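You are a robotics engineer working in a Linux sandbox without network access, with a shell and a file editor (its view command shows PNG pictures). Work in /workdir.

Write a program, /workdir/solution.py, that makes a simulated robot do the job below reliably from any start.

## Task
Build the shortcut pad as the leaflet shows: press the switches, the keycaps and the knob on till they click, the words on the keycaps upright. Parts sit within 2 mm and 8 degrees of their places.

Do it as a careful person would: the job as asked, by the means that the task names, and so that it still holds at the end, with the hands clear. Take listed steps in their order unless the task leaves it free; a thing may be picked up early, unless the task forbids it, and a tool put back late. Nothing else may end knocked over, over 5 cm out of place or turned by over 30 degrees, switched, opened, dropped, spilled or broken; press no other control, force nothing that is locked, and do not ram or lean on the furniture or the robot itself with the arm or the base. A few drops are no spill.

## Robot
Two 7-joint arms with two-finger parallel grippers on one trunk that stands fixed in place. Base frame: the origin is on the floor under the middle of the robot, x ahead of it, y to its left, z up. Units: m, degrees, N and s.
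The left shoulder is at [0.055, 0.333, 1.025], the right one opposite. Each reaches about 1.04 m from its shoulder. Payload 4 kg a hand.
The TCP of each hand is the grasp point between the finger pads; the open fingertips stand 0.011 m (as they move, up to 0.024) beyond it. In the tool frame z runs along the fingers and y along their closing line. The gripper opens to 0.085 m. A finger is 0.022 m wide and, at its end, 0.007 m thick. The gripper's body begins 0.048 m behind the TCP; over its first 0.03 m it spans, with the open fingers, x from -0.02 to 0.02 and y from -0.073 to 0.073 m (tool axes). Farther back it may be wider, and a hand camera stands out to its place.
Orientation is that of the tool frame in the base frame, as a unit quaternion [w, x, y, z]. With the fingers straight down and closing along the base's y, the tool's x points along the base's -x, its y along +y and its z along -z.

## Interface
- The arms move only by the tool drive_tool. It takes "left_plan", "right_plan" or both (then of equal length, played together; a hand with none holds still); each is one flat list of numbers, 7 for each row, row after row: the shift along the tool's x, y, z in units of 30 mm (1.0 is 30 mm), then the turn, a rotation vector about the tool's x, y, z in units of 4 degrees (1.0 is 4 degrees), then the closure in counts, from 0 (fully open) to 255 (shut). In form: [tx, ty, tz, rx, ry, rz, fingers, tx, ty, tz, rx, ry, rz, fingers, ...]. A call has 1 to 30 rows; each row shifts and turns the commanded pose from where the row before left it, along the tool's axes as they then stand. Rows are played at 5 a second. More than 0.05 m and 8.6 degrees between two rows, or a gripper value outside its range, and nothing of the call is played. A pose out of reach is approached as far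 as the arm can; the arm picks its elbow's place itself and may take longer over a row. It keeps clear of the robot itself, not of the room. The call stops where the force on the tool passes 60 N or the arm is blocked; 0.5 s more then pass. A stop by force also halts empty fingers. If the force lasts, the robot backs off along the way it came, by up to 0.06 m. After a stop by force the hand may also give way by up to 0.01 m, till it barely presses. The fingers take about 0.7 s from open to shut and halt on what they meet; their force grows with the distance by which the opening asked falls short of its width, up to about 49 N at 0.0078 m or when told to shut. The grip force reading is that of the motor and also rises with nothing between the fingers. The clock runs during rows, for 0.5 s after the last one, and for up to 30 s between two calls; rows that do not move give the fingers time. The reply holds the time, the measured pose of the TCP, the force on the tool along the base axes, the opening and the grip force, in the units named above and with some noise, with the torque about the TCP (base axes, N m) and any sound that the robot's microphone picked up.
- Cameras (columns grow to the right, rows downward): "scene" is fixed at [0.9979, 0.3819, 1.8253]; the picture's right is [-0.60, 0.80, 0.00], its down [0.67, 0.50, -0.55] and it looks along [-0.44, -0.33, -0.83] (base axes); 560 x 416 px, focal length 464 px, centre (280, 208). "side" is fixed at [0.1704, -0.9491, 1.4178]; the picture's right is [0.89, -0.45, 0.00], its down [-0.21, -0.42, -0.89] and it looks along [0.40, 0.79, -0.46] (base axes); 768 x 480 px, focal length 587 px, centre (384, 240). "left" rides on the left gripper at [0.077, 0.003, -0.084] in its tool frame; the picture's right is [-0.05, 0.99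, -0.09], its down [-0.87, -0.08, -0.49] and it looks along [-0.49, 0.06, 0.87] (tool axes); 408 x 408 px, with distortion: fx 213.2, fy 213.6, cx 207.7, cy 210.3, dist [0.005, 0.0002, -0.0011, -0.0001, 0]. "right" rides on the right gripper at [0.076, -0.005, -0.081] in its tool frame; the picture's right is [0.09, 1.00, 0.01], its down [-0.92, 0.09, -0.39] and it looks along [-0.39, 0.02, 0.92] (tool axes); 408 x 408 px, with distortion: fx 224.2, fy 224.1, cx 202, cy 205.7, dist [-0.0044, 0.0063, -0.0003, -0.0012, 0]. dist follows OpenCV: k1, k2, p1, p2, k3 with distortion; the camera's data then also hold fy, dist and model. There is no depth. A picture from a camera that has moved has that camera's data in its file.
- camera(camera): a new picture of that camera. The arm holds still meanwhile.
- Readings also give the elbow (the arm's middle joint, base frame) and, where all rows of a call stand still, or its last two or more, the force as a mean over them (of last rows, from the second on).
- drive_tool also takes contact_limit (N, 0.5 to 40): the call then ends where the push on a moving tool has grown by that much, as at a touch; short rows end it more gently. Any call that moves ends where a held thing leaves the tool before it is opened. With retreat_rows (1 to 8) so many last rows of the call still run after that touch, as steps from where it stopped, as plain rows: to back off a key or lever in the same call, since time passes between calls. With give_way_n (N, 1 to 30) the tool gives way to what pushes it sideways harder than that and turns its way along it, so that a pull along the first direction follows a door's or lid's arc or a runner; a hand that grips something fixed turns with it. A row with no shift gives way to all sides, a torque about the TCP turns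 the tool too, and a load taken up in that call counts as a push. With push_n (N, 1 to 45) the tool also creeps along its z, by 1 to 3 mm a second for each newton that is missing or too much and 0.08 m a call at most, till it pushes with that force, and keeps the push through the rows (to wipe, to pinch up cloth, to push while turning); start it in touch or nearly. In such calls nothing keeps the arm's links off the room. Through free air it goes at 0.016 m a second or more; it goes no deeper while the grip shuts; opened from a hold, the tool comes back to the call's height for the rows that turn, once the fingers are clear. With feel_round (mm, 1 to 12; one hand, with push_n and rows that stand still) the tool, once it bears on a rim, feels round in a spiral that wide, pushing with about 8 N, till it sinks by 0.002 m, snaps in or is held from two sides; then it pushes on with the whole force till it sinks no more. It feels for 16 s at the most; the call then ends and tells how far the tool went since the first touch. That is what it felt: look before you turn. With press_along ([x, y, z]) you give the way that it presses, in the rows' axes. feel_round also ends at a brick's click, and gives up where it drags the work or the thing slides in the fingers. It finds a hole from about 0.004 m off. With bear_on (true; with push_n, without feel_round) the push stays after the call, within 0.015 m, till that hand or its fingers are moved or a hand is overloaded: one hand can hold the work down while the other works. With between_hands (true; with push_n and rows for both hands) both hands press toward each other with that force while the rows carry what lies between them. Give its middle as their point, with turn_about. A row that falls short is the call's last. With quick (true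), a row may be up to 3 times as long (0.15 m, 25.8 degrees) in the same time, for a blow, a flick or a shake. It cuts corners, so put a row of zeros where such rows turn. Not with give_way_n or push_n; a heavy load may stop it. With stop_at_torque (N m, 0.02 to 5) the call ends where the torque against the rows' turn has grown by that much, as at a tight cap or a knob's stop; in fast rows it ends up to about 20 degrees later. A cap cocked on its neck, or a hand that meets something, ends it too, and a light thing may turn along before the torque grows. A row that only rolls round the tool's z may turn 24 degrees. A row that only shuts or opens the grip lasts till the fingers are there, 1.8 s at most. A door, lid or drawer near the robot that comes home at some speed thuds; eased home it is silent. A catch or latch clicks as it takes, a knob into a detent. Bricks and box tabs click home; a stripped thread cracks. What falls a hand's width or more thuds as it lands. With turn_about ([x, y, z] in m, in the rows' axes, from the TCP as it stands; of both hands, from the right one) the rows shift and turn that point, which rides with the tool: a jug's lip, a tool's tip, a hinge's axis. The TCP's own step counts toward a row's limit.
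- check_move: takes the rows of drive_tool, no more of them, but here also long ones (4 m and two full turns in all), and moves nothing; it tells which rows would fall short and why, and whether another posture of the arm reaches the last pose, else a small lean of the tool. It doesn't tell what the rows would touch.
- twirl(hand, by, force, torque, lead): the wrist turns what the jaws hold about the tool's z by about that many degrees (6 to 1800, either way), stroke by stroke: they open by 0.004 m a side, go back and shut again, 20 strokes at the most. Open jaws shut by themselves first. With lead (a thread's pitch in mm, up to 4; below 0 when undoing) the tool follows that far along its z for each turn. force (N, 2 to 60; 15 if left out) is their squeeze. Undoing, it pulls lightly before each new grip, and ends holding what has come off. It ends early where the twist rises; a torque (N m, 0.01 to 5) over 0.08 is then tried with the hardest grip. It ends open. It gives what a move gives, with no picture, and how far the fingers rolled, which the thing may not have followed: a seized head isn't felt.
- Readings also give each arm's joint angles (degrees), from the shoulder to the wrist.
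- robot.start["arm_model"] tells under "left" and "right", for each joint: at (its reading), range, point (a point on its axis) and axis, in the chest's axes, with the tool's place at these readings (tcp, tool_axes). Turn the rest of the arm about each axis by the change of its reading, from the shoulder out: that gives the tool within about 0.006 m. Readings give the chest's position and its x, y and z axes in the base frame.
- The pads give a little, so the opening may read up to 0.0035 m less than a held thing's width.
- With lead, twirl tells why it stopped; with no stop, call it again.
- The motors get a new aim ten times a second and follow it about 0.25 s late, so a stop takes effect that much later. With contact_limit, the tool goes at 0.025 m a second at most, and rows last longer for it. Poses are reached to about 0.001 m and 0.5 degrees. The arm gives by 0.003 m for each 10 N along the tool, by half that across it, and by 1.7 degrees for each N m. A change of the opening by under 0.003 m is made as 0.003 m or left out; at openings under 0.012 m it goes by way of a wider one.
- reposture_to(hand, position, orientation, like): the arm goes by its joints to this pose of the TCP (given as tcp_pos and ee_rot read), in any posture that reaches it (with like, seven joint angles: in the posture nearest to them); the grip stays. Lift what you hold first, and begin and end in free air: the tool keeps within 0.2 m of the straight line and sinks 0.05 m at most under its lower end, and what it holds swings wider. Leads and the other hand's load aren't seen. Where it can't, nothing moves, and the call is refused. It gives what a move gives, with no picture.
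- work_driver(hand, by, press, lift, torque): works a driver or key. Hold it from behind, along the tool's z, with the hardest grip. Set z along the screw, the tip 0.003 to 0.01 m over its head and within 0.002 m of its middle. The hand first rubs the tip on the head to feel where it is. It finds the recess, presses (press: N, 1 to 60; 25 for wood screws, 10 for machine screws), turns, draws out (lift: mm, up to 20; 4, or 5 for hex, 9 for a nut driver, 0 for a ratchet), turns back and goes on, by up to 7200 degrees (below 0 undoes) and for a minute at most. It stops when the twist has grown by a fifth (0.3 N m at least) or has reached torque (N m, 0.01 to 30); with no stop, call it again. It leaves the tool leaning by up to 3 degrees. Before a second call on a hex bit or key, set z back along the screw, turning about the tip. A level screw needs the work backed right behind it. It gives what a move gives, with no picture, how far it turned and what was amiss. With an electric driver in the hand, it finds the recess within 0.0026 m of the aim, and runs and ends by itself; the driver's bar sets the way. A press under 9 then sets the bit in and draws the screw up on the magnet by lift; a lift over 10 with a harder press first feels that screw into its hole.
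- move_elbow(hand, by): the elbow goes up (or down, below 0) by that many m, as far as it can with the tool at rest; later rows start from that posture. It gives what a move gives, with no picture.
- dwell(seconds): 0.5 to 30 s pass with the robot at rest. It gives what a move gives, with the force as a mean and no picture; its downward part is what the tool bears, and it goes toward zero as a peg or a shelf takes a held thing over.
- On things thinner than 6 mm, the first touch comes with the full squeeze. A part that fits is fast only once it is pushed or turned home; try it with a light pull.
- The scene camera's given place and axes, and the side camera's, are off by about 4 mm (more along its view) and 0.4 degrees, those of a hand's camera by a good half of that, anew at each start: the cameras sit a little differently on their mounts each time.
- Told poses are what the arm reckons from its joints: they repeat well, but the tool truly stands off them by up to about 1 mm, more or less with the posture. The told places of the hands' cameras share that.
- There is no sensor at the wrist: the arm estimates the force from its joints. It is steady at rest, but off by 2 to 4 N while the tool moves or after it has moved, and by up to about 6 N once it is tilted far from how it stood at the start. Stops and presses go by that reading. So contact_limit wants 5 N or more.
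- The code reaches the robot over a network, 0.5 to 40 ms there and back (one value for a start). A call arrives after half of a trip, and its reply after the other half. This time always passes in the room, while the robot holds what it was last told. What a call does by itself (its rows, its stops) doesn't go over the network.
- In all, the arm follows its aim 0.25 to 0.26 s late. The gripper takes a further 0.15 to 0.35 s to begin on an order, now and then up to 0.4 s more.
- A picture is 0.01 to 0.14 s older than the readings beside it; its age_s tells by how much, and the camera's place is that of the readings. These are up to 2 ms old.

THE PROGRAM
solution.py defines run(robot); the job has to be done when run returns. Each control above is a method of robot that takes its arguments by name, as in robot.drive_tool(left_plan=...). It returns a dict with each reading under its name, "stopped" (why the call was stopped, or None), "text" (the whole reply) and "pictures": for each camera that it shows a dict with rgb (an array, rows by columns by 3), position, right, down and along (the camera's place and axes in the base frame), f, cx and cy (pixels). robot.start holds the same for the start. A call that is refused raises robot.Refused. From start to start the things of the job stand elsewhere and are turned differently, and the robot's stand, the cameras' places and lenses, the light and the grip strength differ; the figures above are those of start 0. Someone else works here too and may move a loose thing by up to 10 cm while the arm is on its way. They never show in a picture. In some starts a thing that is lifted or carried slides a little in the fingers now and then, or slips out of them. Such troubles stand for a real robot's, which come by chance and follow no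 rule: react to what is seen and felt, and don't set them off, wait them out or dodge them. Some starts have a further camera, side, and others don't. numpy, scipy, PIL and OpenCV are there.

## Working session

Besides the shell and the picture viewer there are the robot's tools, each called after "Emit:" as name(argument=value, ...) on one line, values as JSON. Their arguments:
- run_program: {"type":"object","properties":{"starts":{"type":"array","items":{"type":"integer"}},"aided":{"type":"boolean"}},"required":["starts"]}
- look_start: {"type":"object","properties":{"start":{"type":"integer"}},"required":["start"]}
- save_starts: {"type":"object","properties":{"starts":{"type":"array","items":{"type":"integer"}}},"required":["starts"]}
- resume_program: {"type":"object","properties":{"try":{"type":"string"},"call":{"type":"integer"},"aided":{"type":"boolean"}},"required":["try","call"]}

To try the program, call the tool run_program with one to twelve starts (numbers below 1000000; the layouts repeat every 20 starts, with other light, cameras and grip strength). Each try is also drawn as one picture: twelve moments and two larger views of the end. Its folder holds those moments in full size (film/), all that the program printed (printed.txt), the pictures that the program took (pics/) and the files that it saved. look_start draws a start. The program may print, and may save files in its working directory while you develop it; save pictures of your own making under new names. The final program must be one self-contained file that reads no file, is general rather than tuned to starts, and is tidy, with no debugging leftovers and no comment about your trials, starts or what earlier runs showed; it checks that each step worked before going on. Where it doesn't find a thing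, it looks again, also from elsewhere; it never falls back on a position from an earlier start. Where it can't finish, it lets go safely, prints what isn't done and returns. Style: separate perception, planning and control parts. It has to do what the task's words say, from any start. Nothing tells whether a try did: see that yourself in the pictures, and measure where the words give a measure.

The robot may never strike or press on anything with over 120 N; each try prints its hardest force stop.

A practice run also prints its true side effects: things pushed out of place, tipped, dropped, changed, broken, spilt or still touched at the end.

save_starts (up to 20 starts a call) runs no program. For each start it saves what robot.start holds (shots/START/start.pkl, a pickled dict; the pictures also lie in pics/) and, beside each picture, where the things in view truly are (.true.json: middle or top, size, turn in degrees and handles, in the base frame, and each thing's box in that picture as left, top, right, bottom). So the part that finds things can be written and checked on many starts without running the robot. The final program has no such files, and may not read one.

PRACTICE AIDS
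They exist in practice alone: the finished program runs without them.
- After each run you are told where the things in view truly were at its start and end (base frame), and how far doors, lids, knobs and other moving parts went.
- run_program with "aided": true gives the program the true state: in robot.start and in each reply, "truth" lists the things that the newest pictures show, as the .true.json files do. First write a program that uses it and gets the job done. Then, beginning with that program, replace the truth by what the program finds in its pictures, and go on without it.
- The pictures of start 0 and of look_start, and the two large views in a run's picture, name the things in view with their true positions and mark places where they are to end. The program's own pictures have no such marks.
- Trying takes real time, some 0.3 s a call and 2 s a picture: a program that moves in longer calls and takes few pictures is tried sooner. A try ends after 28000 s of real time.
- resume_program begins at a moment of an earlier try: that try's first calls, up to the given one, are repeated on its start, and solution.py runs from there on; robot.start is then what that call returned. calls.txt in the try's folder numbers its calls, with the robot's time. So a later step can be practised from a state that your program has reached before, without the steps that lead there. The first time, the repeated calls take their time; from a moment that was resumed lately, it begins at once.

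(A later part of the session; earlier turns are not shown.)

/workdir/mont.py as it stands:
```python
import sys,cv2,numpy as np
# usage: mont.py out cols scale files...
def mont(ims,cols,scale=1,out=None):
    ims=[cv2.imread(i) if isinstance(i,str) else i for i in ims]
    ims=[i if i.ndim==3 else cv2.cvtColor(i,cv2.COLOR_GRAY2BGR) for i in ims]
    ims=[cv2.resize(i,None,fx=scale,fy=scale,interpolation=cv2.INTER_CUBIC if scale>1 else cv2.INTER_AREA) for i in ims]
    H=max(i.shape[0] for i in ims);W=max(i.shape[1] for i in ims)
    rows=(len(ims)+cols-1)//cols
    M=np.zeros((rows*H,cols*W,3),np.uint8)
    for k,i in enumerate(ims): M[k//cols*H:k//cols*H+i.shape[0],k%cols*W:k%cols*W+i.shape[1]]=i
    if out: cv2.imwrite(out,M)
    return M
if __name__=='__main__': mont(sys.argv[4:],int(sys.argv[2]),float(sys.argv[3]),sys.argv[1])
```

```bash
cd /workdir && cat src/60_arm.py && diff src/80_build.py src_bak_029/80_build.py; diff src/70_job.py src_bak_029/70_job.py; diff src/60_arm.py src_bak_029/60_arm.py
```

```text
# -------------------------------------------------------------------------------- control: one arm

STILL = [0.0] * 6


class Arm:
    """One arm: it moves, presses, grips and takes pictures, and checks what it did.

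    Its snaps count the parts that it has heard click home, less those that it has heard pop loose."""

    def __init__(self, robot, side):
        self.robot, self.side, self.reply = robot, side, robot.start
        self.reach = Reach(side)
        self.counts, self.held, self.snaps = 0, None, 0
        self.mount, self.level, self.balance, self.wood = np.zeros(6), 0.0, np.ones(3), None
        self.resync()

    @property
    def pos(self):
        """The TCP, less the height by which this arm's readings differ from the other's."""
        return np.array(self.reply[self.side + "_tcp_pos"], float) - self.level * UP

    @property
    def axes(self):
        w, x, y, z = self.reply[self.side + "_ee_rot"]
        return Rotation.from_quat([x, y, z, w]).as_matrix()

    @property
    def opening(self):
        return self.reply[self.side + "_opening"]

    @property
    def joints(self):
        return np.array(self.reply[self.side + "_joint angles"], float)

    @property
    def tips(self):
        return self.where(fingertip(self.opening) * UP)

    @property
    def slipped(self):
        return "left the tool" in str(self.reply["stopped"])

    def where(self, point):
        """The measured place of a point of the tool frame."""
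        return self.pos + self.axes @ point

    def resync(self):
        """Takes the measured pose as the commanded one, as the robot does after a stop."""
        wound = self.reach.turned(self.pos, 180 - self.joints[6]).yaw
        yaw = wound + wrap(heading(self.axes[:, 1]) - 90 - wound)
        self.aim, self.aim_axes = Hand(self.pos, yaw, np.degrees(np.arcsin(self.axes[2, 0]))), self.axes

    def heed(self, reply, pushed=False):
        """Takes in the reply to a move, with its sounds and slips; False if the move was cut short."""
        self.reply = reply
        heard = " ".join(line for line in reply["text"].splitlines() if line.startswith("heard"))
        self.snaps += heard.count("snap") + heard.count("click") - heard.count("pop")
        short = bool(reply["stopped"]) or "out of reach" in reply["text"]
        if short or pushed:
            self.resync()
        if self.held and (self.slipped or self.opening < 5 * MM):
            load, self.held = self.held, None
            self.drive([STILL] * 3)
            self.held = load if self.opening > 8 * MM else None
            raise Slip("the part slipped in the fingers")
        return not short

    def drive(self, rows, **options):
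        """Plays rows; False if they were cut short."""
        for first in range(0, len(rows), 30):
            plan = [float(value) for row in rows[first:first + 30] for value in (*row, self.counts)]
            if not self.heed(self.robot.drive_tool(**{self.side + "_plan": plan}, **options), "push_n" in options):
                return False
        return True

    def lift_elbow(self):
        """Takes the elbow up again if it has sunk toward the things on the bench."""
        sag = self.reach.elbow(self.aim)[2] - self.reply[self.side + "_elbow"][2]
        if sag > 0.05:
            self.heed(self.robot.move_elbow(hand=self.side, by=float(sag)))

    def untwist(self, hand):
        """Takes the arm by its joints to its plain posture for a hand high in the air, unless it is near that."""
        like = self.reach.posture(hand)
        if abs(self.joints - like).max() > 20:
            x, y, z, w = Rotation.from_matrix(hand.axes).as_quat().tolist()
            self.heed(self.robot.reposture_to(hand=self.side, position=(hand.pos + self.level * UP).tolist(),
                                              orientation=[w, x, y, z], like=like.tolist()))
            self.resync()

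    def follow(self, hands, rest=1, **options):
        """Takes the hand through poses; False if it was stopped on the way."""
        rows = []
        for goal in hands:
            for hand in between(self.aim, goal, 0.048):
                twist = Rotation.from_matrix(self.aim_axes.T @ hand.axes).as_rotvec(degrees=True)
                twist *= min(1.0, 8.5 / (np.linalg.norm(twist) + 1e-9))
                rows.append([*(self.aim_axes.T @ (hand.pos - self.aim.pos) / 0.03), *(twist / 4)])
                self.aim, self.aim_axes = hand, self.aim_axes @ Rotation.from_rotvec(twist, degrees=True).as_matrix()
        return self.drive(rows + [STILL] * rest, **options)

    def go(self, hand, rest=1, bend=None):
        """A move through free air, on a way that bend may shift, with its arrival checked."""
        for _ in range(3):
            way = between(self.aim, hand, 0.025 if self.held else 0.042)
            self.follow(map(bend, way) if bend else way, rest)
            if self.reply["stopped"] and not self.slipped:
                break
            self.lift_elbow()
            twist = np.degrees(Rotation.from_matrix(self.axes.T @ hand.axes).magnitude())
            if np.linalg.norm(self.pos - hand.pos) < 3 * MM and twist < 1.3:
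                return
            self.drive([STILL] * 2)
            self.resync()
        raise Stuck(f"the {self.side} hand did not get to {np.round(hand.pos, 3)}")

    def settle(self, point, place, within):
        """Takes out the error that the last move left between a point of the tool frame and its place."""
        for _ in range(5):
            error = place - self.where(point)
            if np.linalg.norm(error / np.multiply(within, MM)) < 1:
                return
            self.follow([self.aim.shifted(0.7 * error * np.isfinite(within))], rest=0)

    def press(self, force, rows=5, **options):
        """Pushes straight down with a force."""
        self.drive([STILL] * rows, push_n=force, press_along=(-self.axes[2]).tolist(), **options)

    def feel_round(self):
        """Feels round under a light push; True if the held part sank in or is held from the sides."""
        self.press(10, feel_round=3)
        return "sank" in str(self.reply["stopped"])

    def open_to(self, opening):
        """Opens or shuts the fingers."""
        self.held = None
        counts = int(np.clip(round(255 * (1 - opening / 0.085)), 0, 255))
        if counts != self.counts:
            self.counts = counts
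            self.drive([STILL] * 2)

    def view(self, picture):
        """A picture taken at the present pose, with this camera's calibration applied."""
        picture = dict(picture, rgb=picture["rgb"] * self.balance, position=picture["position"] - self.level * UP)
        return View(picture, self.pos, self.axes, self.opening, bool(self.held), self.mount)

    def look(self):
        return self.view(self.robot.camera(camera=self.side)["pictures"][self.side])
5,6d4
< # Ever harder pushes in N. Only the first is made in the grip, which could lever a part loose.
< PRESSES = (20, 32, 45)
100c98
<         if arm.snaps <= snaps and not (found and shape.home - 2 * MM < height() < shape.entered + SLIDE):
---
>         if arm.snaps == snaps and not (found and shape.home - 2 * MM < height() < shape.entered + SLIDE):
103,104c101
<         if arm.snaps <= snaps:
<             arm.press(PRESSES[0])
---
>         self.press_till_click(snaps, load.foot, shape.home)
106c103
<         return arm.snaps > snaps or self.press_home(shape, foot, snaps + 1 - arm.snaps)
---
>         return arm.snaps > snaps or self.press_home(shape, foot)
108c105,111
<     def press_home(self, shape, pos, clicks=1):
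---
>     def press_till_click(self, snaps, point, home):
>         """Presses ever harder, till there is a new click or a point of the tool has sunk past its home height."""
>         for force in (20, 32, 45):
>             if self.arm.snaps == snaps and self.arm.where(point)[2] > self.case.pos[2] + home - 2 * MM:
>                 self.arm.press(force)
> 
>     def press_home(self, shape, pos):
110c113
<         arm, due, base = self.arm, self.arm.snaps + clicks, self.case.pos[2] + shape.height
---
>         arm, snaps, base = self.arm, self.arm.snaps, self.case.pos[2] + shape.height
112,119c115,117
< 
<         def height():
<             return arm.where(tips)[2] - base
< 
<         for force in PRESSES:
<             if arm.snaps < due and shape.home - 2 * MM < height() < (shape.perched + shape.entered) / 2:
<                 arm.press(force)
<         return arm.snaps >= due or -1.5 * MM < height() - shape.home < 0.4 * MM
---
>         if arm.where(tips)[2] - base < (shape.perched + shape.entered) / 2:
>             self.press_till_click(snaps, tips, shape.home + shape.height)
>         return arm.snaps > snaps or -1.5 * MM < arm.where(tips)[2] - base - shape.home < 0.4 * MM
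192,193d189
<         if self.steps_done == len(SOCKETS):
<             self.overviews = []
7,9c7
<     """One arm: it moves, presses, grips and takes pictures, and checks what it did.
< 
<     Its snaps count the parts that it has heard click home, less those that it has heard pop loose."""
---
>     """One arm: it moves, presses, grips and takes pictures, and checks what it did."""
57,58c55,56
<         heard = " ".join(line for line in reply["text"].splitlines() if line.startswith("heard"))
<         self.snaps += heard.count("snap") + heard.count("click") - heard.count("pop")
---
>         self.snaps += sum(line.startswith("heard") and ("snap" in line or "click" in line)
>                           for line in reply["text"].splitlines())
```

```bash
cd /workdir && cat src/50_plan.py src/20_kit.py
```

```text
# ------------------------------------------------------------- planning: reach, grasps and carries

UPPER_ARM, FOREARM, FULL_STRETCH = 0.421, 0.314, 0.727
WRIST_RADIUS = 0.07
WRIST_BEND = 113
WRIST_TURNS = (15, 315)
PITCHES = (0, 8, -8, 16, -16, 23, -23, 29, -29, 35, -35)
ROLL_PITCHES = (-35, -24, -12, 0, 12, 24, 35, 42)
SHELF_TURNS = range(0, 360, 45)
OFFSETS = np.array([0, 4, -4, 8, -8, 12, -12]) * MM
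PAD_WIDTH = 22 * MM
WIDTH_DOUBT = 2.5 * MM
FINGER_GAP = 2.5 * MM
WALL_HEIGHT = 0.285
WALL_MARGIN = 12 * MM
ARM_CHANGE = 0.8

# Across a finger: half its width, how far out from the pad's face, and how far up from the tip.
FINGER = np.array([(half, out, up) for half, out, ups in (
    (11, 0, (0, 6, 12, 20)), (11, 7, (0, 6, 12, 20)), (7.5, 13.5, (6, 12, 20))) for up in ups]) * MM

# In the tool frame: the wrist, the camera, and corners of the fingers, knuckles and housings.
WRIST = np.array([0.0, 0.0, -0.3095])
CAMERA = np.array([0.078, 0.0, -0.083])
HULL = np.array([[x, y, z] for xs, half, zs in (
    ((-11, 11), 22, (25,)), ((-18, 18), 40, (-25,)), ((-18, 18), 67, (-62, -78)), ((-65,), 20, (-70, -125)),
    ((100,), 20, (-82, -110)), ((-30, 70), 45, (-120, -150)), ((-38, 38), 38, (-90, -260)))
    for x in xs for y in (-half, half) for z in zs]) * MM


def hold(shape, foot, yaw, pitch, offset):
    """The hand whose pads lie on the sides of an upright part, off their middle by offset."""
    lean, hand = np.radians(abs(pitch)), Hand(foot, yaw, pitch)
    low = shape.grip - min(0.6 * MM, PAD_WIDTH * lean)
    overlap, slope = shape.side - low, max(np.tan(lean), 1e-6)
    behind = (min(PAD_WIDTH * np.cos(lean), overlap / slope) - overlap * slope) / 2
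    return hand.bringing(low_corner(shape.width, pitch),
                         Pose(foot, yaw).world([np.copysign(behind, pitch) + offset, 0, low]))


def low_corner(opening, pitch):
    """The lowest edge of the fingertips, in the tool frame."""
    return np.array([-np.copysign(PAD_WIDTH / 2, pitch), 0.0, fingertip(opening)])


def finger_points(opening):
    """Points on the outside of the fingers, in the tool frame."""
    return np.array([[x * half, side * (opening / 2 + out), fingertip(opening) - up]
                     for x in np.linspace(-1, 1, 5) for side in (-1, 1) for half, out, up in FINGER])


def crowding(around, points):
    """How likely points of the fingers are to land on something beside a part, from 0 to 1."""
    low = ramp(points[:, 2] - around.rim, MM, -3 * MM)
    return float((ramp(around.room(points), 6 * MM, -1.5 * MM) ** 2 * (0.15 + 0.85 * low)).max())


def bumping(relief, points):
    """The cost of points of the fingers that lie in or close beside the pad."""
    return sum(weight * np.sqrt(ramp((relief.under(points, margin) - points[:, 2]).max(), 0.0, 6 * MM))
               for margin, weight in ((2 * MM, 4), (0.0, 12)))


def hindrance(carry, around, relief):
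    """The cost of what is in the way of a grasp."""
    points = carry.grasp.world(finger_points(carry.opening))
    beside_case = around.foot.pos[2] < relief.case.pos[2] - 8 * MM
    return bumping(relief, points) + 8 * crowding(around, points) * beside_case


def repetition(grasp, tried):
    """The cost of a grasp's likeness to others that have not got the part home."""
    return sum(1.0 + 3 * (np.linalg.norm(grasp.pos - other.pos) < 3 * MM) for other in tried
               if flat(grasp.pos - other.pos) < 0.02 and abs(wrap(grasp.yaw - other.yaw, 180)) < 20)


def between(start, end, step):
    """Evenly spaced hands from after start up to end."""
    turn = np.hypot(end.yaw - start.yaw, end.pitch - start.pitch)
    count = int(np.ceil(max(1, np.linalg.norm(end.pos - start.pos) / step, turn / 8) - 1e-6))
    ends = [np.r_[hand.pos, hand.yaw, hand.pitch] for hand in (start, end)]
    return [Hand(values[:3], *values[3:]) for values in np.linspace(*ends, count + 1)[1:]]


class Reach:
    """Where one arm can take its hand: how far it stretches, how its wrist turns, what is in its way.

    The wall is the near edge of the leaflet's stand, once that has been seen."""

    def __init__(self, side):
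        self.sense = 1 if side == "left" else -1
        self.shoulder = np.array([0.06, 0.33 * self.sense, 1.025])
        self.wall = None

    def spare(self, hand):
        """How much farther the arm could stretch."""
        return FULL_STRETCH - np.linalg.norm(hand.world(WRIST) - self.shoulder)

    def elbow(self, hand):
        """The elbow's highest place for a hand."""
        wrist = hand.world(WRIST) - self.shoulder
        span = np.linalg.norm(wrist)
        slope = np.arcsin(wrist[2] / span) + np.arccos(
            np.clip((span ** 2 + UPPER_ARM ** 2 - FOREARM ** 2) / (2 * span * UPPER_ARM), -1, 1))
        return self.shoulder + spin(heading(wrist)) @ [np.cos(slope), 0, np.sin(slope)] * UPPER_ARM

    def bend(self, hand):
        """The angle between the forearm and the hand."""
        return np.degrees(np.arccos(unit(hand.world(WRIST) - self.elbow(hand)) @ hand.axes[:, 2]))

    def intrusion(self, hand):
        """How much too near the hand or the wrist comes to the wall."""
        if self.wall is None:
            return 0.0
        into, _, up = self.wall.local(hand.world(WRIST))
        girth = np.sqrt(WRIST_RADIUS ** 2 - np.clip(up - WALL_HEIGHT, 0, WRIST_RADIUS) ** 2)
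        return max(0.0, max(into + girth, *self.wall.local(hand.world(HULL))[:, 0]) + WALL_MARGIN)

    def nearest(self, hand):
        """The hand shifted on its level till it is within reach and off the wall."""
        for _ in range(200):
            if self.wall:
                hand = hand.shifted(spin(self.wall.yaw) @ [-self.intrusion(hand), 0, 0])
            if self.spare(hand) >= 0:
                break
            hand = hand.shifted(0.003 * at_height(self.shoulder - hand.pos, 0))
        return hand

    def turn(self, hand):
        """The wrist's turn: 0 with the camera toward the shoulder, growing away from its stop."""
        return self.sense * (hand.yaw - heading(hand.world(WRIST) - self.shoulder)) % 360

    def turned(self, pos, turn):
        """The upright hand at pos that has the wrist turned so."""
        return Hand(pos, heading(pos - self.shoulder) + self.sense * turn)

    def unwound(self, hand):
        """The hand with its yaw as the wrist has to take it, kept within the wrist's stops."""
        turn = np.clip(self.turn(hand), WRIST_TURNS[0] - 8, WRIST_TURNS[1] + 8)
        return replace(hand, yaw=self.turned(hand.world(WRIST), turn).yaw)

    def strain(self, hand):
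        """How awkward it is to work with the hand there; infinite where it cannot."""
        lifted, turn = hand.shifted(0.05 * UP), self.turn(hand)
        spare = min(self.spare(hand) - 8 * MM, self.spare(lifted))
        wrist_can = WRIST_TURNS[0] <= turn <= WRIST_TURNS[1] and self.bend(lifted) <= WRIST_BEND
        if spare < 0 or self.intrusion(hand) or not wrist_can:
            return np.inf
        return 0.6 * ramp(spare, 0.02, 0.0) + abs(turn - 180) / 600

    def posture(self, hand):
        """The joint angles at which the arm holds an upright hand with its elbow up and untwisted."""
        wrist, elbow = hand.world(WRIST), self.elbow(hand)
        ahead = unit(at_height(wrist - self.shoulder, 0))
        upper, fore = (heading([link[2], link @ ahead]) for link in (elbow - self.shoulder, wrist - elbow))
        return np.array([-self.sense * heading(ahead), upper, 0, fore - upper, 0, 180 - fore, 180 - self.turn(hand)])

    def lookout(self, target, z, yaw, pitches=PITCHES):
        """The hand at height z with its camera over target, or as nearly so as the arm can."""
        def attempt(pitch):
            hand = Hand(target, yaw, pitch).bringing(CAMERA, target)
            hand = hand.shifted(hand.axes[:, 2] * (z - hand.pos[2]) / hand.axes[2, 2])
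            within = self.nearest(self.unwound(self.nearest(hand)))
            return flat(within.pos - hand.pos) + (pitch if pitch > 0 else -6 * pitch) * MM, within
        return min(map(attempt, pitches), key=lambda each: each[0])[1]


@dataclass
class Carry:
    """A part's way in one grip, to its seat or else to the shelf, which is the plate's free corner.

    The grip is good if its opening lies between widths and it is no more than leeway too high.
    The part hangs that far under the TCP, and foot is the point of the tool frame on which it
    will stand; top is its top's direction there. At the goal the hand has that pitch, and
    that turn against the case."""
    cost: float
    reach: Reach
    grasp: Hand
    widths: tuple
    leeway: float
    hang: float
    foot: np.ndarray
    top: np.ndarray
    pitch: float
    turn: float
    to_seat: bool = False

    @property
    def opening(self):
        return self.widths[1] + FINGER_GAP


def grips(shape, to_seat):
    """The pitches and offsets at which a part is held well enough, each with its cost."""
    for pitch, offset in itertools.product(PITCHES, OFFSETS):
        bearing = min(PAD_WIDTH, (shape.side - shape.grip) / np.tan(np.radians(abs(pitch) + 1e-3)))
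        if abs(offset) <= max(bearing / 2 + (-2 if to_seat or shape is KNOB else 2) * MM, 0):
            yield pitch, offset, (pitch / 17) ** 2 * (1.0 if to_seat else 0.3) + (offset / (8 * MM)) ** 2


def carries(reaches, kind, foot, case, goal, to_seat):
    """All ways to bring a part from foot to goal in one grip."""
    shape = kind.shape
    widths, leeway = (shape.width - WIDTH_DOUBT, shape.width + WIDTH_DOUBT), shape.side - shape.grip - 1.2 * MM
    for reach, (pitch, offset, cost) in itertools.product(reaches, grips(shape, to_seat)):
        ends = {turn: reach.strain(hold(shape, goal.pos, goal.yaw + turn, pitch, offset)) for turn in QUARTERS}
        for turn in range(0, 360, 30 if shape is KNOB else 90):
            end = turn if kind.word else min(ends, key=ends.get)
            if ends[end] < np.inf:
                grasp = hold(shape, foot.pos, foot.yaw + turn, pitch, offset)
                total = cost + reach.strain(grasp) + ends[end]
                if total < np.inf:
                    yield Carry(total, reach, reach.unwound(grasp), widths, leeway, grasp.pos[2] - foot.pos[2],
                                (foot.pos - grasp.pos) @ grasp.axes, grasp.axes[2],
                                pitch, goal.yaw + end - case.yaw, to_seat)


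def upright_carries(reaches, kind, foot, case, place):
    """The ways to take an upright part straight to its seat, or to the shelf for a better grip."""
    seat = case.moved(*place, kind.shape.home)
    yield from carries(reaches, kind, foot, case, seat, True)
    for turn in QUARTERS if kind.word else (0,):
        shelf = case.moved(*SHELF, yaw=turn)
        onward = list(carries(reaches, kind, shelf, case, seat, True))
        for reach in reaches:
            rest = 2.5 + min((later.cost + ARM_CHANGE * (later.reach is not reach) for later in onward),
                             default=20 + abs(wrap(turn)) / 10)
            for carry in carries([reach], kind, foot, case, shelf, False):
                yield replace(carry, cost=carry.cost + rest)


def closing_yaws(shape, body):
    """Yaws of the hand all round a tumbled part, each with the angle at which the pads meet its faces."""
    x, y, top = body.axes.T
    level = np.cross(top, UP) if shape is KNOB else min(x, y, key=lambda axis: abs(axis[2]))
    for yaw in heading(level) + np.arange(0, 360, 22.5):
        *sides, ends = abs(spin(yaw)[:, 1] @ body.axes)
        yield yaw, np.degrees(np.arccos(min(1.0, max(ends, np.hypot(*sides) if shape is KNOB else max(sides)))))


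def rolls(body, yaw, askew):
    """Pitches at the grasp and at the shelf, each with the tilt at which the part will lie and a cost."""
    ahead, across, up = body.axes[:, 2] @ spin(yaw)
    lean = np.degrees(np.arctan2(ahead, up))
    lean = np.copysign(90, lean) if 75 < abs(lean) < 120 else lean
    for pitch in ROLL_PITCHES:
        if abs(across) > 0.7 or askew > 20:
            yield pitch, pitch, 90 * round(body.tilt / 90), 2.0
            continue
        for goal in (0, 90, -90, 180):
            wanted = pitch + wrap(goal - lean)
            end = float(np.clip(wanted, ROLL_PITCHES[0], ROLL_PITCHES[-1]))
            if abs(wanted - end) < (21 if goal % 180 else 33):
                yield pitch, end, abs(goal), ((wanted - end) / 12) ** 2


def shelf_turn(reach, relief, height, opening, pitch, top):
    """The best turn of a hand that sets a part down with its middle at a height, and its cost.

    The part's top points that way in the tool frame. On its side, it is easiest to right with its top to the arm."""
    middle = relief.case.world([*SHELF, height])

    def cost(turn):
        hand = Hand(middle, relief.case.yaw + turn, pitch).bringing((fingertip(opening) - 3 * MM) * UP, middle)
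        outward = hand.axes @ top @ unit(at_height(middle - reach.shoulder, 0))
        return reach.strain(hand) + bumping(relief, hand.world(finger_points(opening)) + 3 * MM * UP) + 1 + outward
    return min((cost(turn), turn) for turn in SHELF_TURNS)


def righting_carries(reaches, shape, body, relief):
    """The ways to take a part that lies anyhow to the shelf, and to roll it toward upright on the way."""
    points = body.world(body_points(shape))
    for reach, (yaw, askew) in itertools.product(reaches, closing_yaws(shape, body)):
        width = np.ptp(points @ spin(yaw)[:, 1]) + 2.5 * WIDTH_DOUBT
        for pitch, end, tilt, roll_cost in rolls(body, yaw, askew):
            start, finish = Hand(body.pos, yaw, pitch), Hand(body.pos, yaw, end)
            height = -((points - body.pos) @ start.axes @ finish.axes[2]).min()
            top = body.axes[:, 2] @ start.axes
            turn_cost, turn = shelf_turn(reach, relief, height, width, end, top * (tilt == 90))
            cost = (askew / 25) ** 2 + roll_cost + tilt / 9 + turn_cost + (pitch ** 2 + end ** 2) / 2000
            for aside, beyond in itertools.product(OFFSETS[:5], np.arange(-6, 3 if shape is KEYCAP else 1, 2) * MM):
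                middle = np.array([aside, 0.0, fingertip(width) + beyond])
                grasp, foot = start.bringing(middle, body.pos), middle - height * finish.axes[2]
                gaps = (grasp.world(low_corner(width, pitch))[2] - points[:, 2].min(),
                        (low_corner(width, end) - foot) @ finish.axes[2])
                total = (cost + reach.strain(grasp) + (aside / (5 * MM)) ** 2 + ((beyond + 4 * MM) / (5 * MM)) ** 2
                         + sum(1.5 * max(0.0, 1.5 - gap / MM) for gap in gaps))
                if total < 40:
                    yield Carry(total, reach, reach.unwound(grasp), (8 * MM, width), 3 * MM - beyond,
                                middle[2] + 0.6 * shape.width, foot, top, end, turn)


def best_carry(options, in_use, around, relief, tried):
    """The cheapest of some carries, counting a change of arms, what is in the way and what has been tried."""
    best, least = None, np.inf
    for carry in sorted(options, key=lambda carry: carry.cost):
        if carry.cost < least:
            rolled = abs(carry.pitch - carry.grasp.pitch) > 40
            cost = (carry.cost + ARM_CHANGE * (carry.reach is not in_use) + repetition(carry.grasp, tried)
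                    + hindrance(carry, around, relief) * (1 + rolled))
            if cost < least:
                best, least = carry, cost
    if best is None:
        raise Trouble("the part lies where no hand can grip it")
    return best
# ------------------------------------------------------------------------- the kit and its leaflet

CASE_SIZE = np.array([175.7, 93.7]) * MM
RIM_WIDTH = 3 * MM

# Heights over the bench, and that of a switch's stem over the middle of its housing.
CASE_HEIGHT = 20 * MM
TRAY_FLOOR = 4.5 * MM
TRAY_RIM = 15 * MM
STEM = 8.3 * MM

# Places on the case's plate, whose x runs toward the knob and whose y toward the back row.
SOCKETS = [(x * MM, y * MM) for y in (18.4, -18.4) for x in (-59.75, -22.9, 13.95)]
SHAFT = (61 * MM, 0.0)
BARE_SPOTS = [(40 * MM, 0.0), (62 * MM, -31 * MM)]
SHELF = (56 * MM, 32 * MM)


@dataclass(frozen=True)
class Shape:
    """A part's size; the heights of its top face, its upright sides and the gripping fingertips;
    and those of its foot over the plate as it perches on its seat, has entered it and is home."""
    width: float
    height: float
    face: float
    side: float
    grip: float
    perched: float
    entered: float
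    home: float


SWITCH = Shape(*np.array([15.0, 16.5, 11.7, 10.0, 7.2, 0.0, -3.9, -5.0]) * MM)
KEYCAP = Shape(*np.array([19.6, 11.0, 11.0, 11.0, 3.0, 12.1, 9.5, 8.0]) * MM)
KNOB = Shape(*np.array([26.5, 17.0, 17.0, 17.0, 5.0, 12.5, 3.6, 2.2]) * MM)


@dataclass(frozen=True)
class Kind:
    """A kind of part, with the hue (degrees) of a coloured keycap and the word on it."""
    name: str
    shape: Shape
    hue: float = None
    word: str = None


STEPS = [(Kind("switch", SWITCH), place) for place in SOCKETS] + list(zip(
    [Kind("blue keycap", KEYCAP, 215, "COPY"), Kind("green keycap", KEYCAP, 125, "PASTE"),
     Kind("yellow keycap", KEYCAP, 46, "UNDO"), Kind("white keycap", KEYCAP, None, "PLAY"),
     Kind("red keycap", KEYCAP, 356, "MUTE"), Kind("purple keycap", KEYCAP, 278, "SAVE"),
     Kind("knob", KNOB)], SOCKETS + [SHAFT]))
UNTINTED = [kind for kind, _ in STEPS if kind.hue is None and kind.shape is not SWITCH]

# The pad as square blocks, each with its width and the height of its top over the plate.
SHAFT_BLOCKS = [(6, 12), (11, 3)]
SEATED_BLOCKS = {SWITCH: [(15, 6.7), (6, 11.5)], KEYCAP: [(19.6, 19)], KNOB: [(26.5, 19.2)]}


class Relief:
    """The heights of the bench, the case and the parts that the first so many steps have put on it."""

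    def __init__(self, case, steps_done):
        blocks = [(SHAFT, block) for block in SHAFT_BLOCKS]
        blocks += [(place, block) for kind, place in STEPS[:steps_done] for block in SEATED_BLOCKS[kind.shape]]
        self.case = case
        self.blocks = np.array([[0, 0, *CASE_SIZE, 0]]
                               + [[*place, width * MM, width * MM, top * MM] for place, (width, top) in blocks])
        self.summit = case.pos[2] + self.blocks[:, 4].max()

    def under(self, points, margin=0.0):
        """The height under each point, with every block grown sideways by margin."""
        local = self.case.local(points)
        height = np.full(local.shape[:-1], -CASE_HEIGHT)
        for x, y, length, width, top in self.blocks:
            over = (abs(local[..., 0] - x) < length / 2 + margin) & (abs(local[..., 1] - y) < width / 2 + margin)
            height[over & (height < top)] = top
        return height + self.case.pos[2]
```

```bash
cd /workdir && cat pl.sh; ls -d tries/* 2>/dev/null | tail -20; ls; python3 lg.py '029*' 0; python3 lg.py '030*' 0; cat dbg.py
```

```text
# press log per step: pl.sh run from to chars
awk "/STEP $2/,/$3/" runs/$1/printed.txt | grep -v 'held\|fit_case\|survey\|^[a-z ]*: ' | sed 's/stopped in row.*hand): //; s/ turn [0-9]*//; s/ floor.*//; s/, /,/g; s/press//; s/heard: //; s/the left went.*\|the right went.*//;s/plan//; s/ keycap//; s/pitch //' | tr -s ' ' | tr '\n' ';' | sed 's/STEP/\n/g' | cut -c1-${4:-400}
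build.py
casemed.npy
chk.py
data
dbg.py
dev.py
dl.py
drop.py
e1.py
e2.py
e3.py
e4.py
e5.py
e6.py
e9.py
ed.py
exp_base.py
expc.py
faces.pkl
fitgeo.py
geo.py
lg.py
mont.py
old
pics
pl.sh
runs
shots
solution.py
src
src_bak_018
src_bak_020
src_bak_022
src_bak_024
src_bak_029
start0
t_a.py
t_b.py
t_c.py
t_case.py
t_case2.py
t_case3.py
t_h.py
t_p.py
t_part.py
t_r.py
t_s.py
t_u.py
t_v.py
t_w.py
t_w2.py
tb.sh
zoom.py
== 9_start10109 R R R R R-8 R L L-8 L L-8 L L L END pics 68 real 736
== 29_start1100 R16 R8 R-8 R8 R8f R-23 L L L L L L L END pics 66 real 754
== 9_start11110 R-8f Rf R R Rf R L L L L L L L8 END pics 66 real 735
== 9_start12111 R8 R Rf R16 R R-8f L16 L16 L23 L16 R8R8 R16 R8 END pics 68 real 828
== 29_start2101 R8 R8 R8 R-8 R8f R-16f L-8 L L8 L L L L8 END pics 65 real 778
== 29_start3102 L8L8 L16f R16R16f R16f R8f R8f L L L L L L Lf END pics 70 real 764
== 29_start4103 R Rf R Rf R Rf L8L24>RR R16 R16 L8L8 L8 R-16R-16 R8 END pics 94 real 887
== 29_start5104 Rf R-16f R-8f RR-12>Rff Rf Rf L L L L8 L L L END pics 81 real 1001
== 29_start6105 L8L8f L16 L16 L16f L16f R-23R-29f L-23 L L L L L L8f END pics 70 real 890
== 29_start7106 RR>R-35>R R R Rf R-8 R L L8 L-16 L L8 L8 RR END pics 93 real 982
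== 29_start8107 R8 R8 R8 Rf R-8 Rf L L L L L L-8 L END pics 66 real 801
== 29_start9108 Rf Rf Rf Rf Rf R-16 L L L L L L L8 END pics 66 real 836
== 0_start12111 R8 R R-8f R Rf R-8f L16R12>R12>R8 L16L16R12> L23L23R12> L16L16 L16R> R16 R8f END pics 137 real 1497
== /030_start23 Rf Rf R Rf R R L8 R16R16 R16 L8L8R> L16L16 R16R-16 R8 END pics 92 real 971
== /030_start30 Rf R-8f Rf Rf R Rf L L L L L L L8 END pics 65 real 804
== 30_start8107 R8f R8 R8f R R-8f Rf L L L L L L-8 L END pics 66 real 808


import pickle,os,traceback,time,sys
_N=[0]; B=[None]; TAG={}
def _look(self,tag=None):
    reply=self.robot.camera(camera=self.side); f=sys._getframe(1)
    while f.f_code.co_name in('look_at','look_at_case','<listcomp>'): f=f.f_back
    pic=dict(reply['pictures'][self.side]); pic['position']=np.array(pic['position'])-self.level*UP
    pic['rgb']=cv2.imencode('.png',pic['rgb'])[1]; b=B[0]
    pickle.dump(dict(tag=tag or f.f_code.co_name,pic=pic,axes=self.axes,mount=self.mount.copy(),pos=self.pos,side=self.side,opening=self.opening,holding=bool(self.held),foot=self.held and self.held.foot,wood=self.wood,balance=self.balance,truth=reply.get('truth'),done=b.steps_done,case=b.case and (b.case.pos,b.case.yaw),time=self.reply['time'],**TAG),open('shot%03d.pkl'%_N[0],'wb')); _N[0]+=1
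    return self.view(reply['pictures'][self.side])
Arm.look=_look
def _wrap(cls,name,before=None,after=None):
    f=getattr(cls,name) if cls else globals()[name]
    def g(*a,**k):
        if before: before(*a,**k)
        r=f(*a,**k)
        if after: after(r,*a,**k)
        return r
    setattr(cls,name,g) if cls else globals().__setitem__(name,g)
_d=Arm.drive
def _drive(self,rows,**o):
    try: return _d(self,rows,**o)
    finally:
        base=('time','left_','right_','chest','head pan','left joints','right joints','stops so','hardest press')
        l=[l.split('; the commanded')[0].replace('tool went since the first touch','went').replace('the force on the tool changed by as much as was asked','contact').replace('it sank and bears again, or is held from two sides','sank')[:170] for l in self.reply['text'].split('\n') if not l.startswith(base)]
        if 'push_n' in o:
            p=B[0].case.local(self.where(self.held.foot if self.held else np.array([0,0,fingertip(0)])))/MM-[*np.array(TAG.get('place',(0,0)))/MM,0]
            print('     press',o['push_n'],'F%g'%o['feel_round'] if 'feel_round' in o else '',p.round(1).tolist(),*l)
        elif l: print('     >> t%.0f'%self.reply['time'],*l)
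        j=self.reply[self.side+'_joint angles']
        if abs(j[6])>174 or self.reply[self.side+'_elbow'][2]<1.1: print('     !! joints',j,self.reply[self.side+'_elbow'])
Arm.drive=_drive
_wrap(Builder,'__init__',lambda s,r:B.__setitem__(0,s))
_wrap(None,'fit_case',after=lambda f,v,s,**k:(len(v)>1 or f.support[0]<0.88) and print('  fit_case #%d'%(_N[0]-1),np.round(f.vector(),1).tolist(),f.support.round(2)))
_wrap(Trouble,'__init__',lambda s,*a:print('  TROUBLE #%d t%.0f'%(_N[0]-1,max(x.reply['time'] for x in B[0].arms)),*a))
_wrap(Builder,'fit',lambda s,k,p:(TAG.update(kind=k.name,place=p),print('STEP',k.name,'#%d t%.0f'%(_N[0],max(x.reply['time'] for x in s.arms)))))
_wrap(None,'best_carry',after=lambda c,o,u,a,r,m:print('   plan','LR'[c.reach.sense<0],'pitch',c.grasp.pitch,'turn',round(c.turn),'seat' if c.to_seat else 'SHELF',*['end %.0f'%c.pitch]*(c.pitch!=c.grasp.pitch),'floor %.1f'%((a.foot.pos[2]-B[0].bench)/MM),'cost %.1f+%.1f'%(c.cost,hindrance(c,a,r))))
_wrap(Builder,'examine',after=lambda r,s,k,p,a:print('   EXAM #%d'%(_N[0]-1),*['%.2f %s %d'%(f,(s.case.local(b.pos)/MM).round().astype(int).tolist(),b.tilt) for f,b in r[0][:2] if f>0.6]))
_wrap(Builder,'draw_out',lambda s,t,w:print('   DRAW',(w@spin(s.case.yaw)).round(1)[:2]))
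def _lg(s):
    f=sys._getframe(2)
    if f.f_code.co_name=='pick': L=f.f_locals; print('   grip %.1f of %.1f high %.1f/%.1f'%(s.arm.opening/MM,L['carry'].widths[1]/MM,(s.arm.where(L['corner'])-L['grasp'].world(L['corner']))[2]/MM,L['carry'].leeway/MM))
_wrap(Builder,'let_go',_lg)
_wrap(None,'case_stands',after=lambda r,*a:r or print('   ALERT case moved? #%d'%(_N[0]-1)))
_wrap(Builder,'misfit',after=lambda r,*a:(r and r[0]<1.7*MM and r[1]<4) or print('   ALERT misfit #%d'%(_N[0]-1),r and np.round([r[0]/MM,r[1]],1)))
_wrap(None,'find_wall',after=lambda w,v,wood,st:print('   wall',w and (round(w.yaw),round(float(w.local(st.pos)[0]),3))))
_wrap(Builder,'survey',lambda s,a,k,w:print('   survey',a.side,w))
_wrap(Builder,'inspect',after=lambda r,s,k,p:r or print('   nothing at',p.round(3),'#%d'%(_N[0]-1)))
_wrap(Builder,'pick',after=lambda r,s,*a:print('     held',(s.arm.held.foot/MM).round(1)[[0,2]],s.arm.opening))
_wrap(Arm,'lift_elbow',lambda s:(lambda g:g>.1 and print('   !! sag %.3f'%g,s.aim.pitch))(s.reach.elbow(s.aim)[2]-s.reply[s.side+'_elbow'][2]))
_u=Arm.untwist
def _untwist(s,h):
    j=s.joints; t=s.reply['time']; _u(s,h)
    if s.reply['stopped'] or abs(s.joints-s.reach.posture(h)).max()>20: print('   untwist',s.side[0],j.round().astype(int).tolist(),s.joints.round().astype(int).tolist(),'off %.0f'%abs(s.joints-s.reach.posture(h)).max(),'%.1fmm'%(np.linalg.norm(s.pos-h.pos)/MM),s.reply['stopped'] or '')
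Arm.untwist=_untwist
_run=run
def run(robot):
    t=time.time()
    try: _run(robot)
    except Exception: print(traceback.format_exc())
    print('END pics',_N[0],'real %.0f'%(time.time()-t),'\n'*3000)
```

```bash
cd /workdir && sh pl.sh 029_start12111 blue END 420; echo; echo ------; sh pl.sh 029_start4103 blue END 420; echo; echo -----; sh pl.sh 029_start8107 blue END 420; echo; echo -----; sh pl.sh 030_start23 blue END 600
```

```text
 blue #30 t233; nothing at [ 0.789 -0.464 0.88 ] #30; untwist l [44,29,-21,49,10,104,-6] [53,28,0,50,0,103,0] off 0 0.6mm ; 7 [99.2,-6.8,4.8]; L 16 seat; 7 [-0.0,0.8,9.9]; 20 [0.1,1.5,9.8]; 32 [0.4,1.9,9.6] pop; 45 [-0.2,1.0,8.9] snap,snap the arm was blocked;
 green #48 t331; L 16 seat; 7 [-0.3,0.6,10.0]; 20 [-0.2,0.7,9.8]; 32 [0.3,0.3,8.9] pop,snap; >> t368 snap;
 yellow #51 t372; L 23 seat; 7 [0.9,0.1,10.2]; 20 [0.8,0.2,10.0]; 32 [1.0,0.5,9.7] pop; 45 [0.5,-0.1,9.0] snap,snap the arm was blocked;
 white #54 t409; L 16 seat; 7 [0.2,0.6,9.7]; 20 [0.3,0.7,9.5]; 32 [0.3,0.8,9.4]; 45 [0.2,0.9,7.9] snap;
 red #57 t449; R 8 seat; untwist l [11,-4,27,82,2,102,-2] [-11,-3,7,82,0,102,0] off 8 0.5mm ; R 8 seat; 7 [-0.6,0.5,9.4]; 20 [-0.7,0.6,9.2]; 32 [-0.7,0.6,9.1]; 45 [0.0,0.2,8.0] snap;
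 purple #62 t505; R 16 seat; 7 [-0.0,0.0,9.5]; 20 [-0.2,0.1,9.3]; 32 [-0.2,0.0,9.3]; 45 [-0.0,-0.6,8.1] snap;
 knob #65 t540; R 8 seat; 7 [-0.5,0.1,3.9]; 20 [-0.8,-0.0,2.7] snap;All the parts are ed on.;END pics 68 real 828 ;

------

 blue #30 t236; nothing at [ 0.653 -0.398 0.876] #30; untwist l [40,30,-28,48,14,105,-9] [52,28,-1,49,1,104,0] off 1 0.5mm ; 7 [101.2,-7.7,2.9]; L 8 seat; TROUBLE #46 t321 something is in the way on the plate; 7 [-254.2,72.0,-15.5]; EXAM #52 0.97 [-314,90,-10] 5 0.97 [-314,90,-9] 0; L 24 SHELF end 28; 7 [115.7,13.6,1.0]; EXAM #58 0.98 [56,32,6] 0 0.75 [132,-18,-5] 90; R 0 seat; untwist l [23,-6,36,83,4,102,-5] [-15,-
 green #70 t438; R 16 seat; 7 [-0.6,0.3,9.0]; 20 [-0.5,0.2,8.0] snap;
 yellow #73 t474; R 16 seat; 7 [-0.5,-0.0,8.6]; 20 [-0.6,0.0,7.5] snap;
 white #76 t508; L 8 seat; untwist l [38,30,-33,49,16,104,-10] [53,27,-1,50,1,103,0] off 1 0.3mm ; L 8 seat; 7 [0.2,0.0,8.5]; 20 [0.1,-0.1,7.6] snap;
 red #81 t561; L 8 seat; 7 [0.1,-0.2,8.8]; 20 [-0.3,-0.1,7.6] snap;
 purple #84 t594; R -16 seat; untwist l [11,-4,28,82,2,102,-2] [-17,-3,2,82,0,102,0] off 2 0.9mm ; R -16 seat; 7 [-0.0,-0.4,8.5]; 20 [-0.2,-0.2,7.7] snap;
 knob #91 t652; R 8 seat; 7 [-0.6,0.3,3.4]; 20 [-0.8,0.4,3.2]; 32 [-1.2,1.3,0.6]; 45 [-1.0,2.1,-4.4] snap;All the parts are ed on.;END pics 94 real 887 ;

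-----

 blue #36 t266; untwist l [19,11,-24,74,5,96,-5] [37,9,-1,75,0,95,0] off 1 0.4mm ; L 0 seat; 7 [0.2,0.4,9.1]; 20 [0.3,0.5,8.9]; 32 [0.3,0.5,8.8]; 45 [0.2,0.0,7.4] snap;
 green #48 t333; L 0 seat; 7 [0.2,0.5,9.2]; 20 [0.4,0.5,9.1]; 32 [0.5,0.5,8.9]; 45 [0.3,0.2,6.8] snap;
 yellow #51 t375; L 0 seat; 7 [0.0,0.1,8.9]; 20 [0.3,0.2,8.7]; 32 [0.4,0.3,8.4]; 45 [0.2,-0.0,7.1] snap;
 white #54 t415; L 0 seat; 7 [0.3,-0.3,9.0]; 20 [0.7,0.2,8.8]; 32 [0.7,0.2,8.7]; 45 [0.8,0.1,7.3] snap;
 red #57 t457; L 0 seat; 7 [0.1,0.1,9.2]; 20 [0.5,0.2,9.1]; 32 [0.5,0.2,9.0]; 45 [0.2,-0.1,7.7] snap;
 purple #60 t495; L -8 seat; 7 [-0.0,-0.7,8.9]; 20 [0.4,-0.4,8.8]; 32 [0.2,0.2,6.4] snap;
 knob #63 t530; L 0 seat; 7 [-0.2,-0.2,5.4]; 20 [0.1,0.0,3.0]; 32 [2.9,0.6,-4.5] the force on the tool passed its limit at 60 N (the readings are from after the stop); 7 [0.1,-0.2,20.1]; 20 [0.2,-0.2,20.0]; 32 [0.2,-0.1,19.8]; 45 [-0.3,-0.2,18.8] snap;All the parts are ed on.; untwist l [32,-6,44,82,4,102,-6] [-13,-4,5,82,1,102,-1] off 6 0.8mm ;END pics 66 real 801 ;

-----

 blue #30 t216; 7 [98.7,-6.5,4.2]; L 8 seat; 7 [0.4,0.5,8.5]; 20 [0.5,1.1,8.4]; 7 [0.9,10.5,23.2]; 20 [1.1,11.3,22.6]; 32 [2.7,13.5,22.4]; 45 [3.4,15.7,22.4] snap the arm was blocked;
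 green #47 t317; R 16 seat; R 16 seat; 7 [0.5,0.5,8.9]; 20 [0.5,0.6,8.8]; 7 [0.3,0.5,19.6]; 20 [-0.0,1.0,19.3]; 32 [-0.1,1.9,18.4] snap;
 yellow #52 t388; R 16 seat; 7 [0.0,0.5,8.9]; 20 [-0.1,0.6,8.8]; 7 [-0.3,0.4,19.8]; 20 [-1.0,1.9,19.4]; 32 [-1.1,3.0,19.2]; 45 [-1.0,2.6,18.2] snap;
 white #55 t438; L 8 seat; L 8 seat; 7 [0.2,0.2,8.6]; 20 [1.0,1.4,8.6]; 7 [0.4,10.6,21.4]; 20 [0.8,11.5,21.0]; 32 [0.9,11.5,20.7]; 45 [2.3,13.8,20.2] snap; TROUBLE #58 t509 the left hand did not get to [ 0.631 -0.08 0.938]; EXAM #64 0.88 [-60,-18,14] 13 0.73 [-157,20,-3] 55; 7 [-0.4,10.7,20.3]; 20 [-0.2,10.9,19.9]; 32 [0.4,12.3,19.8]; 45 [1.9,14.2,20.0]; TROUBLE #64 t537 the left hand did not get to [ 0.634 -0.082 0.938]; EXAM #70 0.91 [-60,-18,15] 15 0.72 [-158,18,-1] 44; R 0 SHELF end 8; EXAM #77 0.90 [-60,-19,13] 10 0.65 [-159,17,-4] 57; 7 [-1.0,-0.7,18.6]; 20 [-1.8,0.2,18.6]; 32 [-2.1,0.7,
 red #79 t596; L 16 seat; L 16 seat; 7 [0.1,0.2,8.4]; 20 [1.0,1.3,8.5]; 7 [0.0,10.6,24.2]; 20 [0.9,11.9,22.5]; 32 [1.6,13.1,22.5]; 45 [2.6,14.6,22.1] snap the arm was blocked;
 purple #84 t655; R 16 seat; R -16 seat; 7 [-0.5,0.3,9.0]; 20 [-0.8,0.3,8.9]; 7 [-0.9,0.0,19.6]; 20 [-1.3,0.9,19.7]; 32 [-1.3,0.7,18.4] snap;
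 knob #89 t721; R 8 seat; 7 [-0.4,0.5,3.4]; 20 [-0.9,2.4,1.9]; 7 [-0.4,0.9,20.1]; 20 [-0.6,0.9,19.9]; 32 [-0.9,1.5,19.2] snap;All the parts are ed on.;END pics 92 real 971 ;
```

```bash
cd /workdir && awk '/STEP white/,/STEP red/' runs/030_start23/printed.txt | cut -c1-220 | head -40; ls runs/030_start23 | head -8; grep -n ' 50[0-9]\.\| 49[5-9]\.' runs/030_start23/calls.txt | cut -c1-200 | head -20
```

```text
STEP white keycap #55 t438
   plan L pitch 8 turn 180 seat floor 4.5 cost 0.6+0.0
   plan L pitch 8 turn 180 seat floor 4.5 cost 0.6+0.0
     held [-1.7 27.7] 0.02
     press 7  [0.2, 0.2, 8.6]
     press 20  [1.0, 1.4, 8.6]
     press 7  [0.4, 10.6, 21.4]
     press 20  [0.8, 11.5, 21.0]
     press 32  [0.9, 11.5, 20.7]
     press 45  [2.3, 13.8, 20.2] heard: snap
  TROUBLE #58 t509 the left hand did not get to [ 0.631 -0.08   0.938]
white keycap: the left hand did not get to [ 0.631 -0.08   0.938]
   EXAM #64 0.88 [-60, -18, 14] 13 0.73 [-157, 20, -3] 55
     press 7  [-0.4, 10.7, 20.3]
     press 20  [-0.2, 10.9, 19.9]
     press 32  [0.4, 12.3, 19.8]
     press 45  [1.9, 14.2, 20.0]
  TROUBLE #64 t537 the left hand did not get to [ 0.634 -0.082  0.938]
white keycap: the left hand did not get to [ 0.634 -0.082  0.938]
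   EXAM #70 0.91 [-60, -18, 15] 15 0.72 [-158, 18, -1] 44
   plan R pitch 0 turn 270 SHELF end 8 floor 26.3 cost 1.4+0.0
   EXAM #77 0.90 [-60, -19, 13] 10 0.65 [-159, 17, -4] 57
     press 7  [-1.0, -0.7, 18.6]
     press 20  [-1.8, 0.2, 18.6]
     press 32  [-2.1, 0.7, 18.4]
     press 45  [-3.0, 1.8, 18.2]
STEP red keycap #79 t596
calls.txt
film
film.png
pics
printed.txt
shot000.pkl
shot001.pkl
shot002.pkl
351:351 496.4 s drive_tool
352:352 497.4 s drive_tool
353:353 498.9 s drive_tool
354:354 500.4 s drive_tool
355:355 501.9 s drive_tool
356:356 503.5 s drive_tool
357:357 504.4 s drive_tool
358:358 505.3 s drive_tool
359:359 506.2 s drive_tool
360:360 507.1 s drive_tool
361:361 508.0 s drive_tool
362:362 508.9 s drive_tool
363:363 509.8 s drive_tool
```

```bash
cd /workdir && cat dev.py | head -60; cat t_r.py | head -50; ls shots | tr '\n' ' '
```

```text
import glob,pickle,sys,json,time
exec(compile('\n'.join(open(p).read() for p in sorted(glob.glob('/workdir/src/*.py'))),'/workdir/solution.py','exec'))
from mont import mont
def V(s,mount=None): return View(dict(s['pic'],rgb=s['pic']['rgb']*s.get('balance',1)),s['pos'],s['axes'],s['opening'],s.get('holding',False),s['mount'] if mount is None else mount)
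def bgr(im,g=0.8): return (255*(np.clip(im,0,255)/255)**g).astype(np.uint8)[...,::-1].copy()
def startviews(i):
    s=pickle.load(open(f'/workdir/shots/{i}/start.pkl','rb')); out={}; T={}
    for c,p in s['pictures'].items():
        hand=None
        if c in('left','right'):
            w,x,y,z=s[c+'_ee_rot']; hand=(np.array(s[c+'_tcp_pos']),Rotation.from_quat([x,y,z,w]).as_matrix(),s[c+'_opening'],False)
        if hand: out[c]=View(p,*hand,np.zeros(6))
        for t in json.load(open(f'/workdir/shots/{i}/pics/000_{c}.true.json'))['things']:
            if 'centre' in t: T[(t['name'],tuple(t['centre']))]=t
    return out,list(T.values())
def masked(v):
    im=bgr(v.rgb,0.6); im[(v.room>0)&(v.room<1.2)]=(0,255,255); return im
def load(run,a=0,b=None):
    out=[]
    for f in sorted(glob.glob(f'/workdir/runs/{run}/shot[0-9]*.pkl'))[a:b]:
        s=pickle.load(open(f,'rb')); s['pic']['rgb']=cv2.imdecode(s['pic']['rgb'],1); s['file']=f; out.append(s)
    return out
K={k.name:k for k,_ in STEPS}
np.set_printoptions(precision=3,suppress=True,linewidth=200,legacy='1.25')
from dev import *
ims=[]; R=[Reach('right'),Reach('left')]
for a in sys.argv[1:]:
    run,n,p=a.split(':'); n=int(n); run=run.replace('_','_start')
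    S=load(run,n-4,n+1); vs=[V(s) for s in S]; c=Pose(*S[0]['case']); k=K[S[0]['kind']]; rel=Relief(c,S[0]['done']); t=time.time()
    sc,body=find_bodies(vs,k,c.world(np.array([*eval(p),0])*MM),0.04,rel)[0]; t1=time.time()
    h=body.world(body_points(k.shape))[:,2]
    foot=Pose(at_height(body.pos,h.min()),heading(min(body.axes.T,key=lambda a:abs(a[2]))))
    ar=Surroundings(vs[0],k.shape,foot,c.pos[2]-CASE_HEIGHT)
    cy=best_carry(righting_carries(R,k.shape,body,rel),R[S[0]['side']=='left'],ar,rel,[])
    print(a,'%.2f tilt %d'%(sc,body.tilt),'LR'[cy.reach.sense<0],cy.grasp.pitch,'>',round(cy.pitch),'turn',cy.turn,'cost %.1f+%.1f'%(cy.cost,hindrance(cy,ar,rel)),'open %.0f lee %.1f'%(cy.opening/MM,cy.leeway/MM),'t %.1f %.1f'%(t1-t,time.time()-t1))
    im=bgr(ar.plan.rgb,0.6); im[ar.distance==0]=im[ar.distance==0]*0.5+np.array([100,0,100])
    P=cy.grasp.world(finger_points(cy.opening))
    for q in foot.local(P[P[:,2]<foot.pos[2]+12*MM]): cv2.circle(im,tuple((q[:2]/ar.plan.step+100).astype(int).tolist()),1,(0,255,255),-1)
    w=ar.way_out(rel)@spin(foot.yaw); cv2.arrowedLine(im,(100,100),tuple((100+30*w[:2]).astype(int).tolist()),(0,0,255))
    ims.append(im[::-1])
while len(ims)%5: ims.append(ims[0]*0)
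cv2.imwrite('/tmp/z.png',np.vstack([np.hstack(ims[i:i+5]) for i in range(0,len(ims),5)]))
0 1 10 11 12 13 14 15 16 17 18 19 2 3 4 5 6 7 700001 700022 700043 700064 700085 700106 700127 700148 8 9 
```

```bash
cd /workdir && cp -r src src_bak_030 && cat > solution.py <<'E'
import numpy as np
def run(robot):
    print(robot.start['text'][:900])
    r=robot.drive_tool(left_plan=[0,0,0,0,0,0,255]*3)
    print([l for l in r['text'].splitlines() if not l.startswith(('right','chest'))])
    print('\n'*3000)
E
sed -n 340,350p runs/030_start23/calls.txt
```

```text
340 481.9 s drive_tool
341 482.6 s drive_tool
342 483.3 s drive_tool
343 484.0 s drive_tool
344 485.5 s drive_tool
345 487.0 s drive_tool
346 488.8 s drive_tool
347 489.6 s drive_tool
348 490.6 s drive_tool
349 491.4 s drive_tool
350 493.1 s drive_tool
```

Emit:
resume_program(try="030_start23", call=360)

```text
start 23: the program ran to its end; ended at 508 s after 1 calls; force stops 0; side effects: kp cap white is still touched; picture: runs/031_start23/film.png
truly, at the start (base frame, m): shortcut pad case middle [0.63, -0.137, 0.875], turned -92.0 degrees; key switch middle [0.648, -0.351, 0.872], turned -150.0 degrees; key switch middle [0.639, -0.387, 0.872], turned 34.0 degrees; key switch middle [0.589, -0.43, 0.872], turned -5.0 degrees; key switch middle [0.613, -0.321, 0.872], turned 80.0 degrees; key switch middle [0.589, -0.366, 0.872], turned 48.0 degrees; key switch middle [0.543, -0.398, 0.872], turned -145.0 degrees; blue keycap middle [0.726, 0.174, 0.869], turned -29.0 degrees; green keycap middle [0.661, 0.126, 0.869], turned 46.0 degrees; yellow keycap middle [0.674, 0.081, 0.869], turned 32.0 degrees; white keycap middle [0.714, 0.122, 0.869], turned -67.0 degrees; red keycap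 middle [0.671, 0.183, 0.869], turned 5.0 degrees; purple keycap middle [0.724, 0.089, 0.869], turned 107.0 degrees; volume knob middle [0.671, 0.015, 0.872], turned -144.0 degrees; switch tray middle [0.612, -0.369, 0.875], turned -123.0 degrees
truly, at the end (base frame, m): shortcut pad case middle [0.64, -0.141, 0.875], turned -94.0 degrees; key switch middle [0.658, -0.157, 0.882], turned -94.0 degrees; key switch middle [0.623, -0.117, 0.882], turned -3.0 degrees; key switch middle [0.621, -0.154, 0.882], turned -94.0 degrees; key switch middle [0.625, -0.08, 0.882], turned 86.0 degrees; key switch middle [0.662, -0.083, 0.882], turned 87.0 degrees; key switch middle [0.66, -0.12, 0.882], turned -94.0 degrees; blue keycap middle [0.662, -0.083, 0.892], turned -92.0 degrees; green keycap middle [0.66, -0.12, 0.892], turned -93.0 degrees; yellow keycap middle [0.658, -0.157, 0.892], turned -94.0 degrees; white keycap middle [0.625, -0.08, 0.892], turned -93.0 degrees; red keycap middle [0.671, 0.183, 0.869], turned 5.0 degrees; purple keycap middle [0.724, 0.089, 0.869], turned 107.0 degrees; volume knob middle [0.671, 0.015, 0.872], turned -144.0 degrees; keycap tray middle [0.694, 0.085, 0.875], turned -97.0 degrees; sleeved wire on its holder middle [0.813, -0.011, 0.869], turned -107.0 degrees
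```

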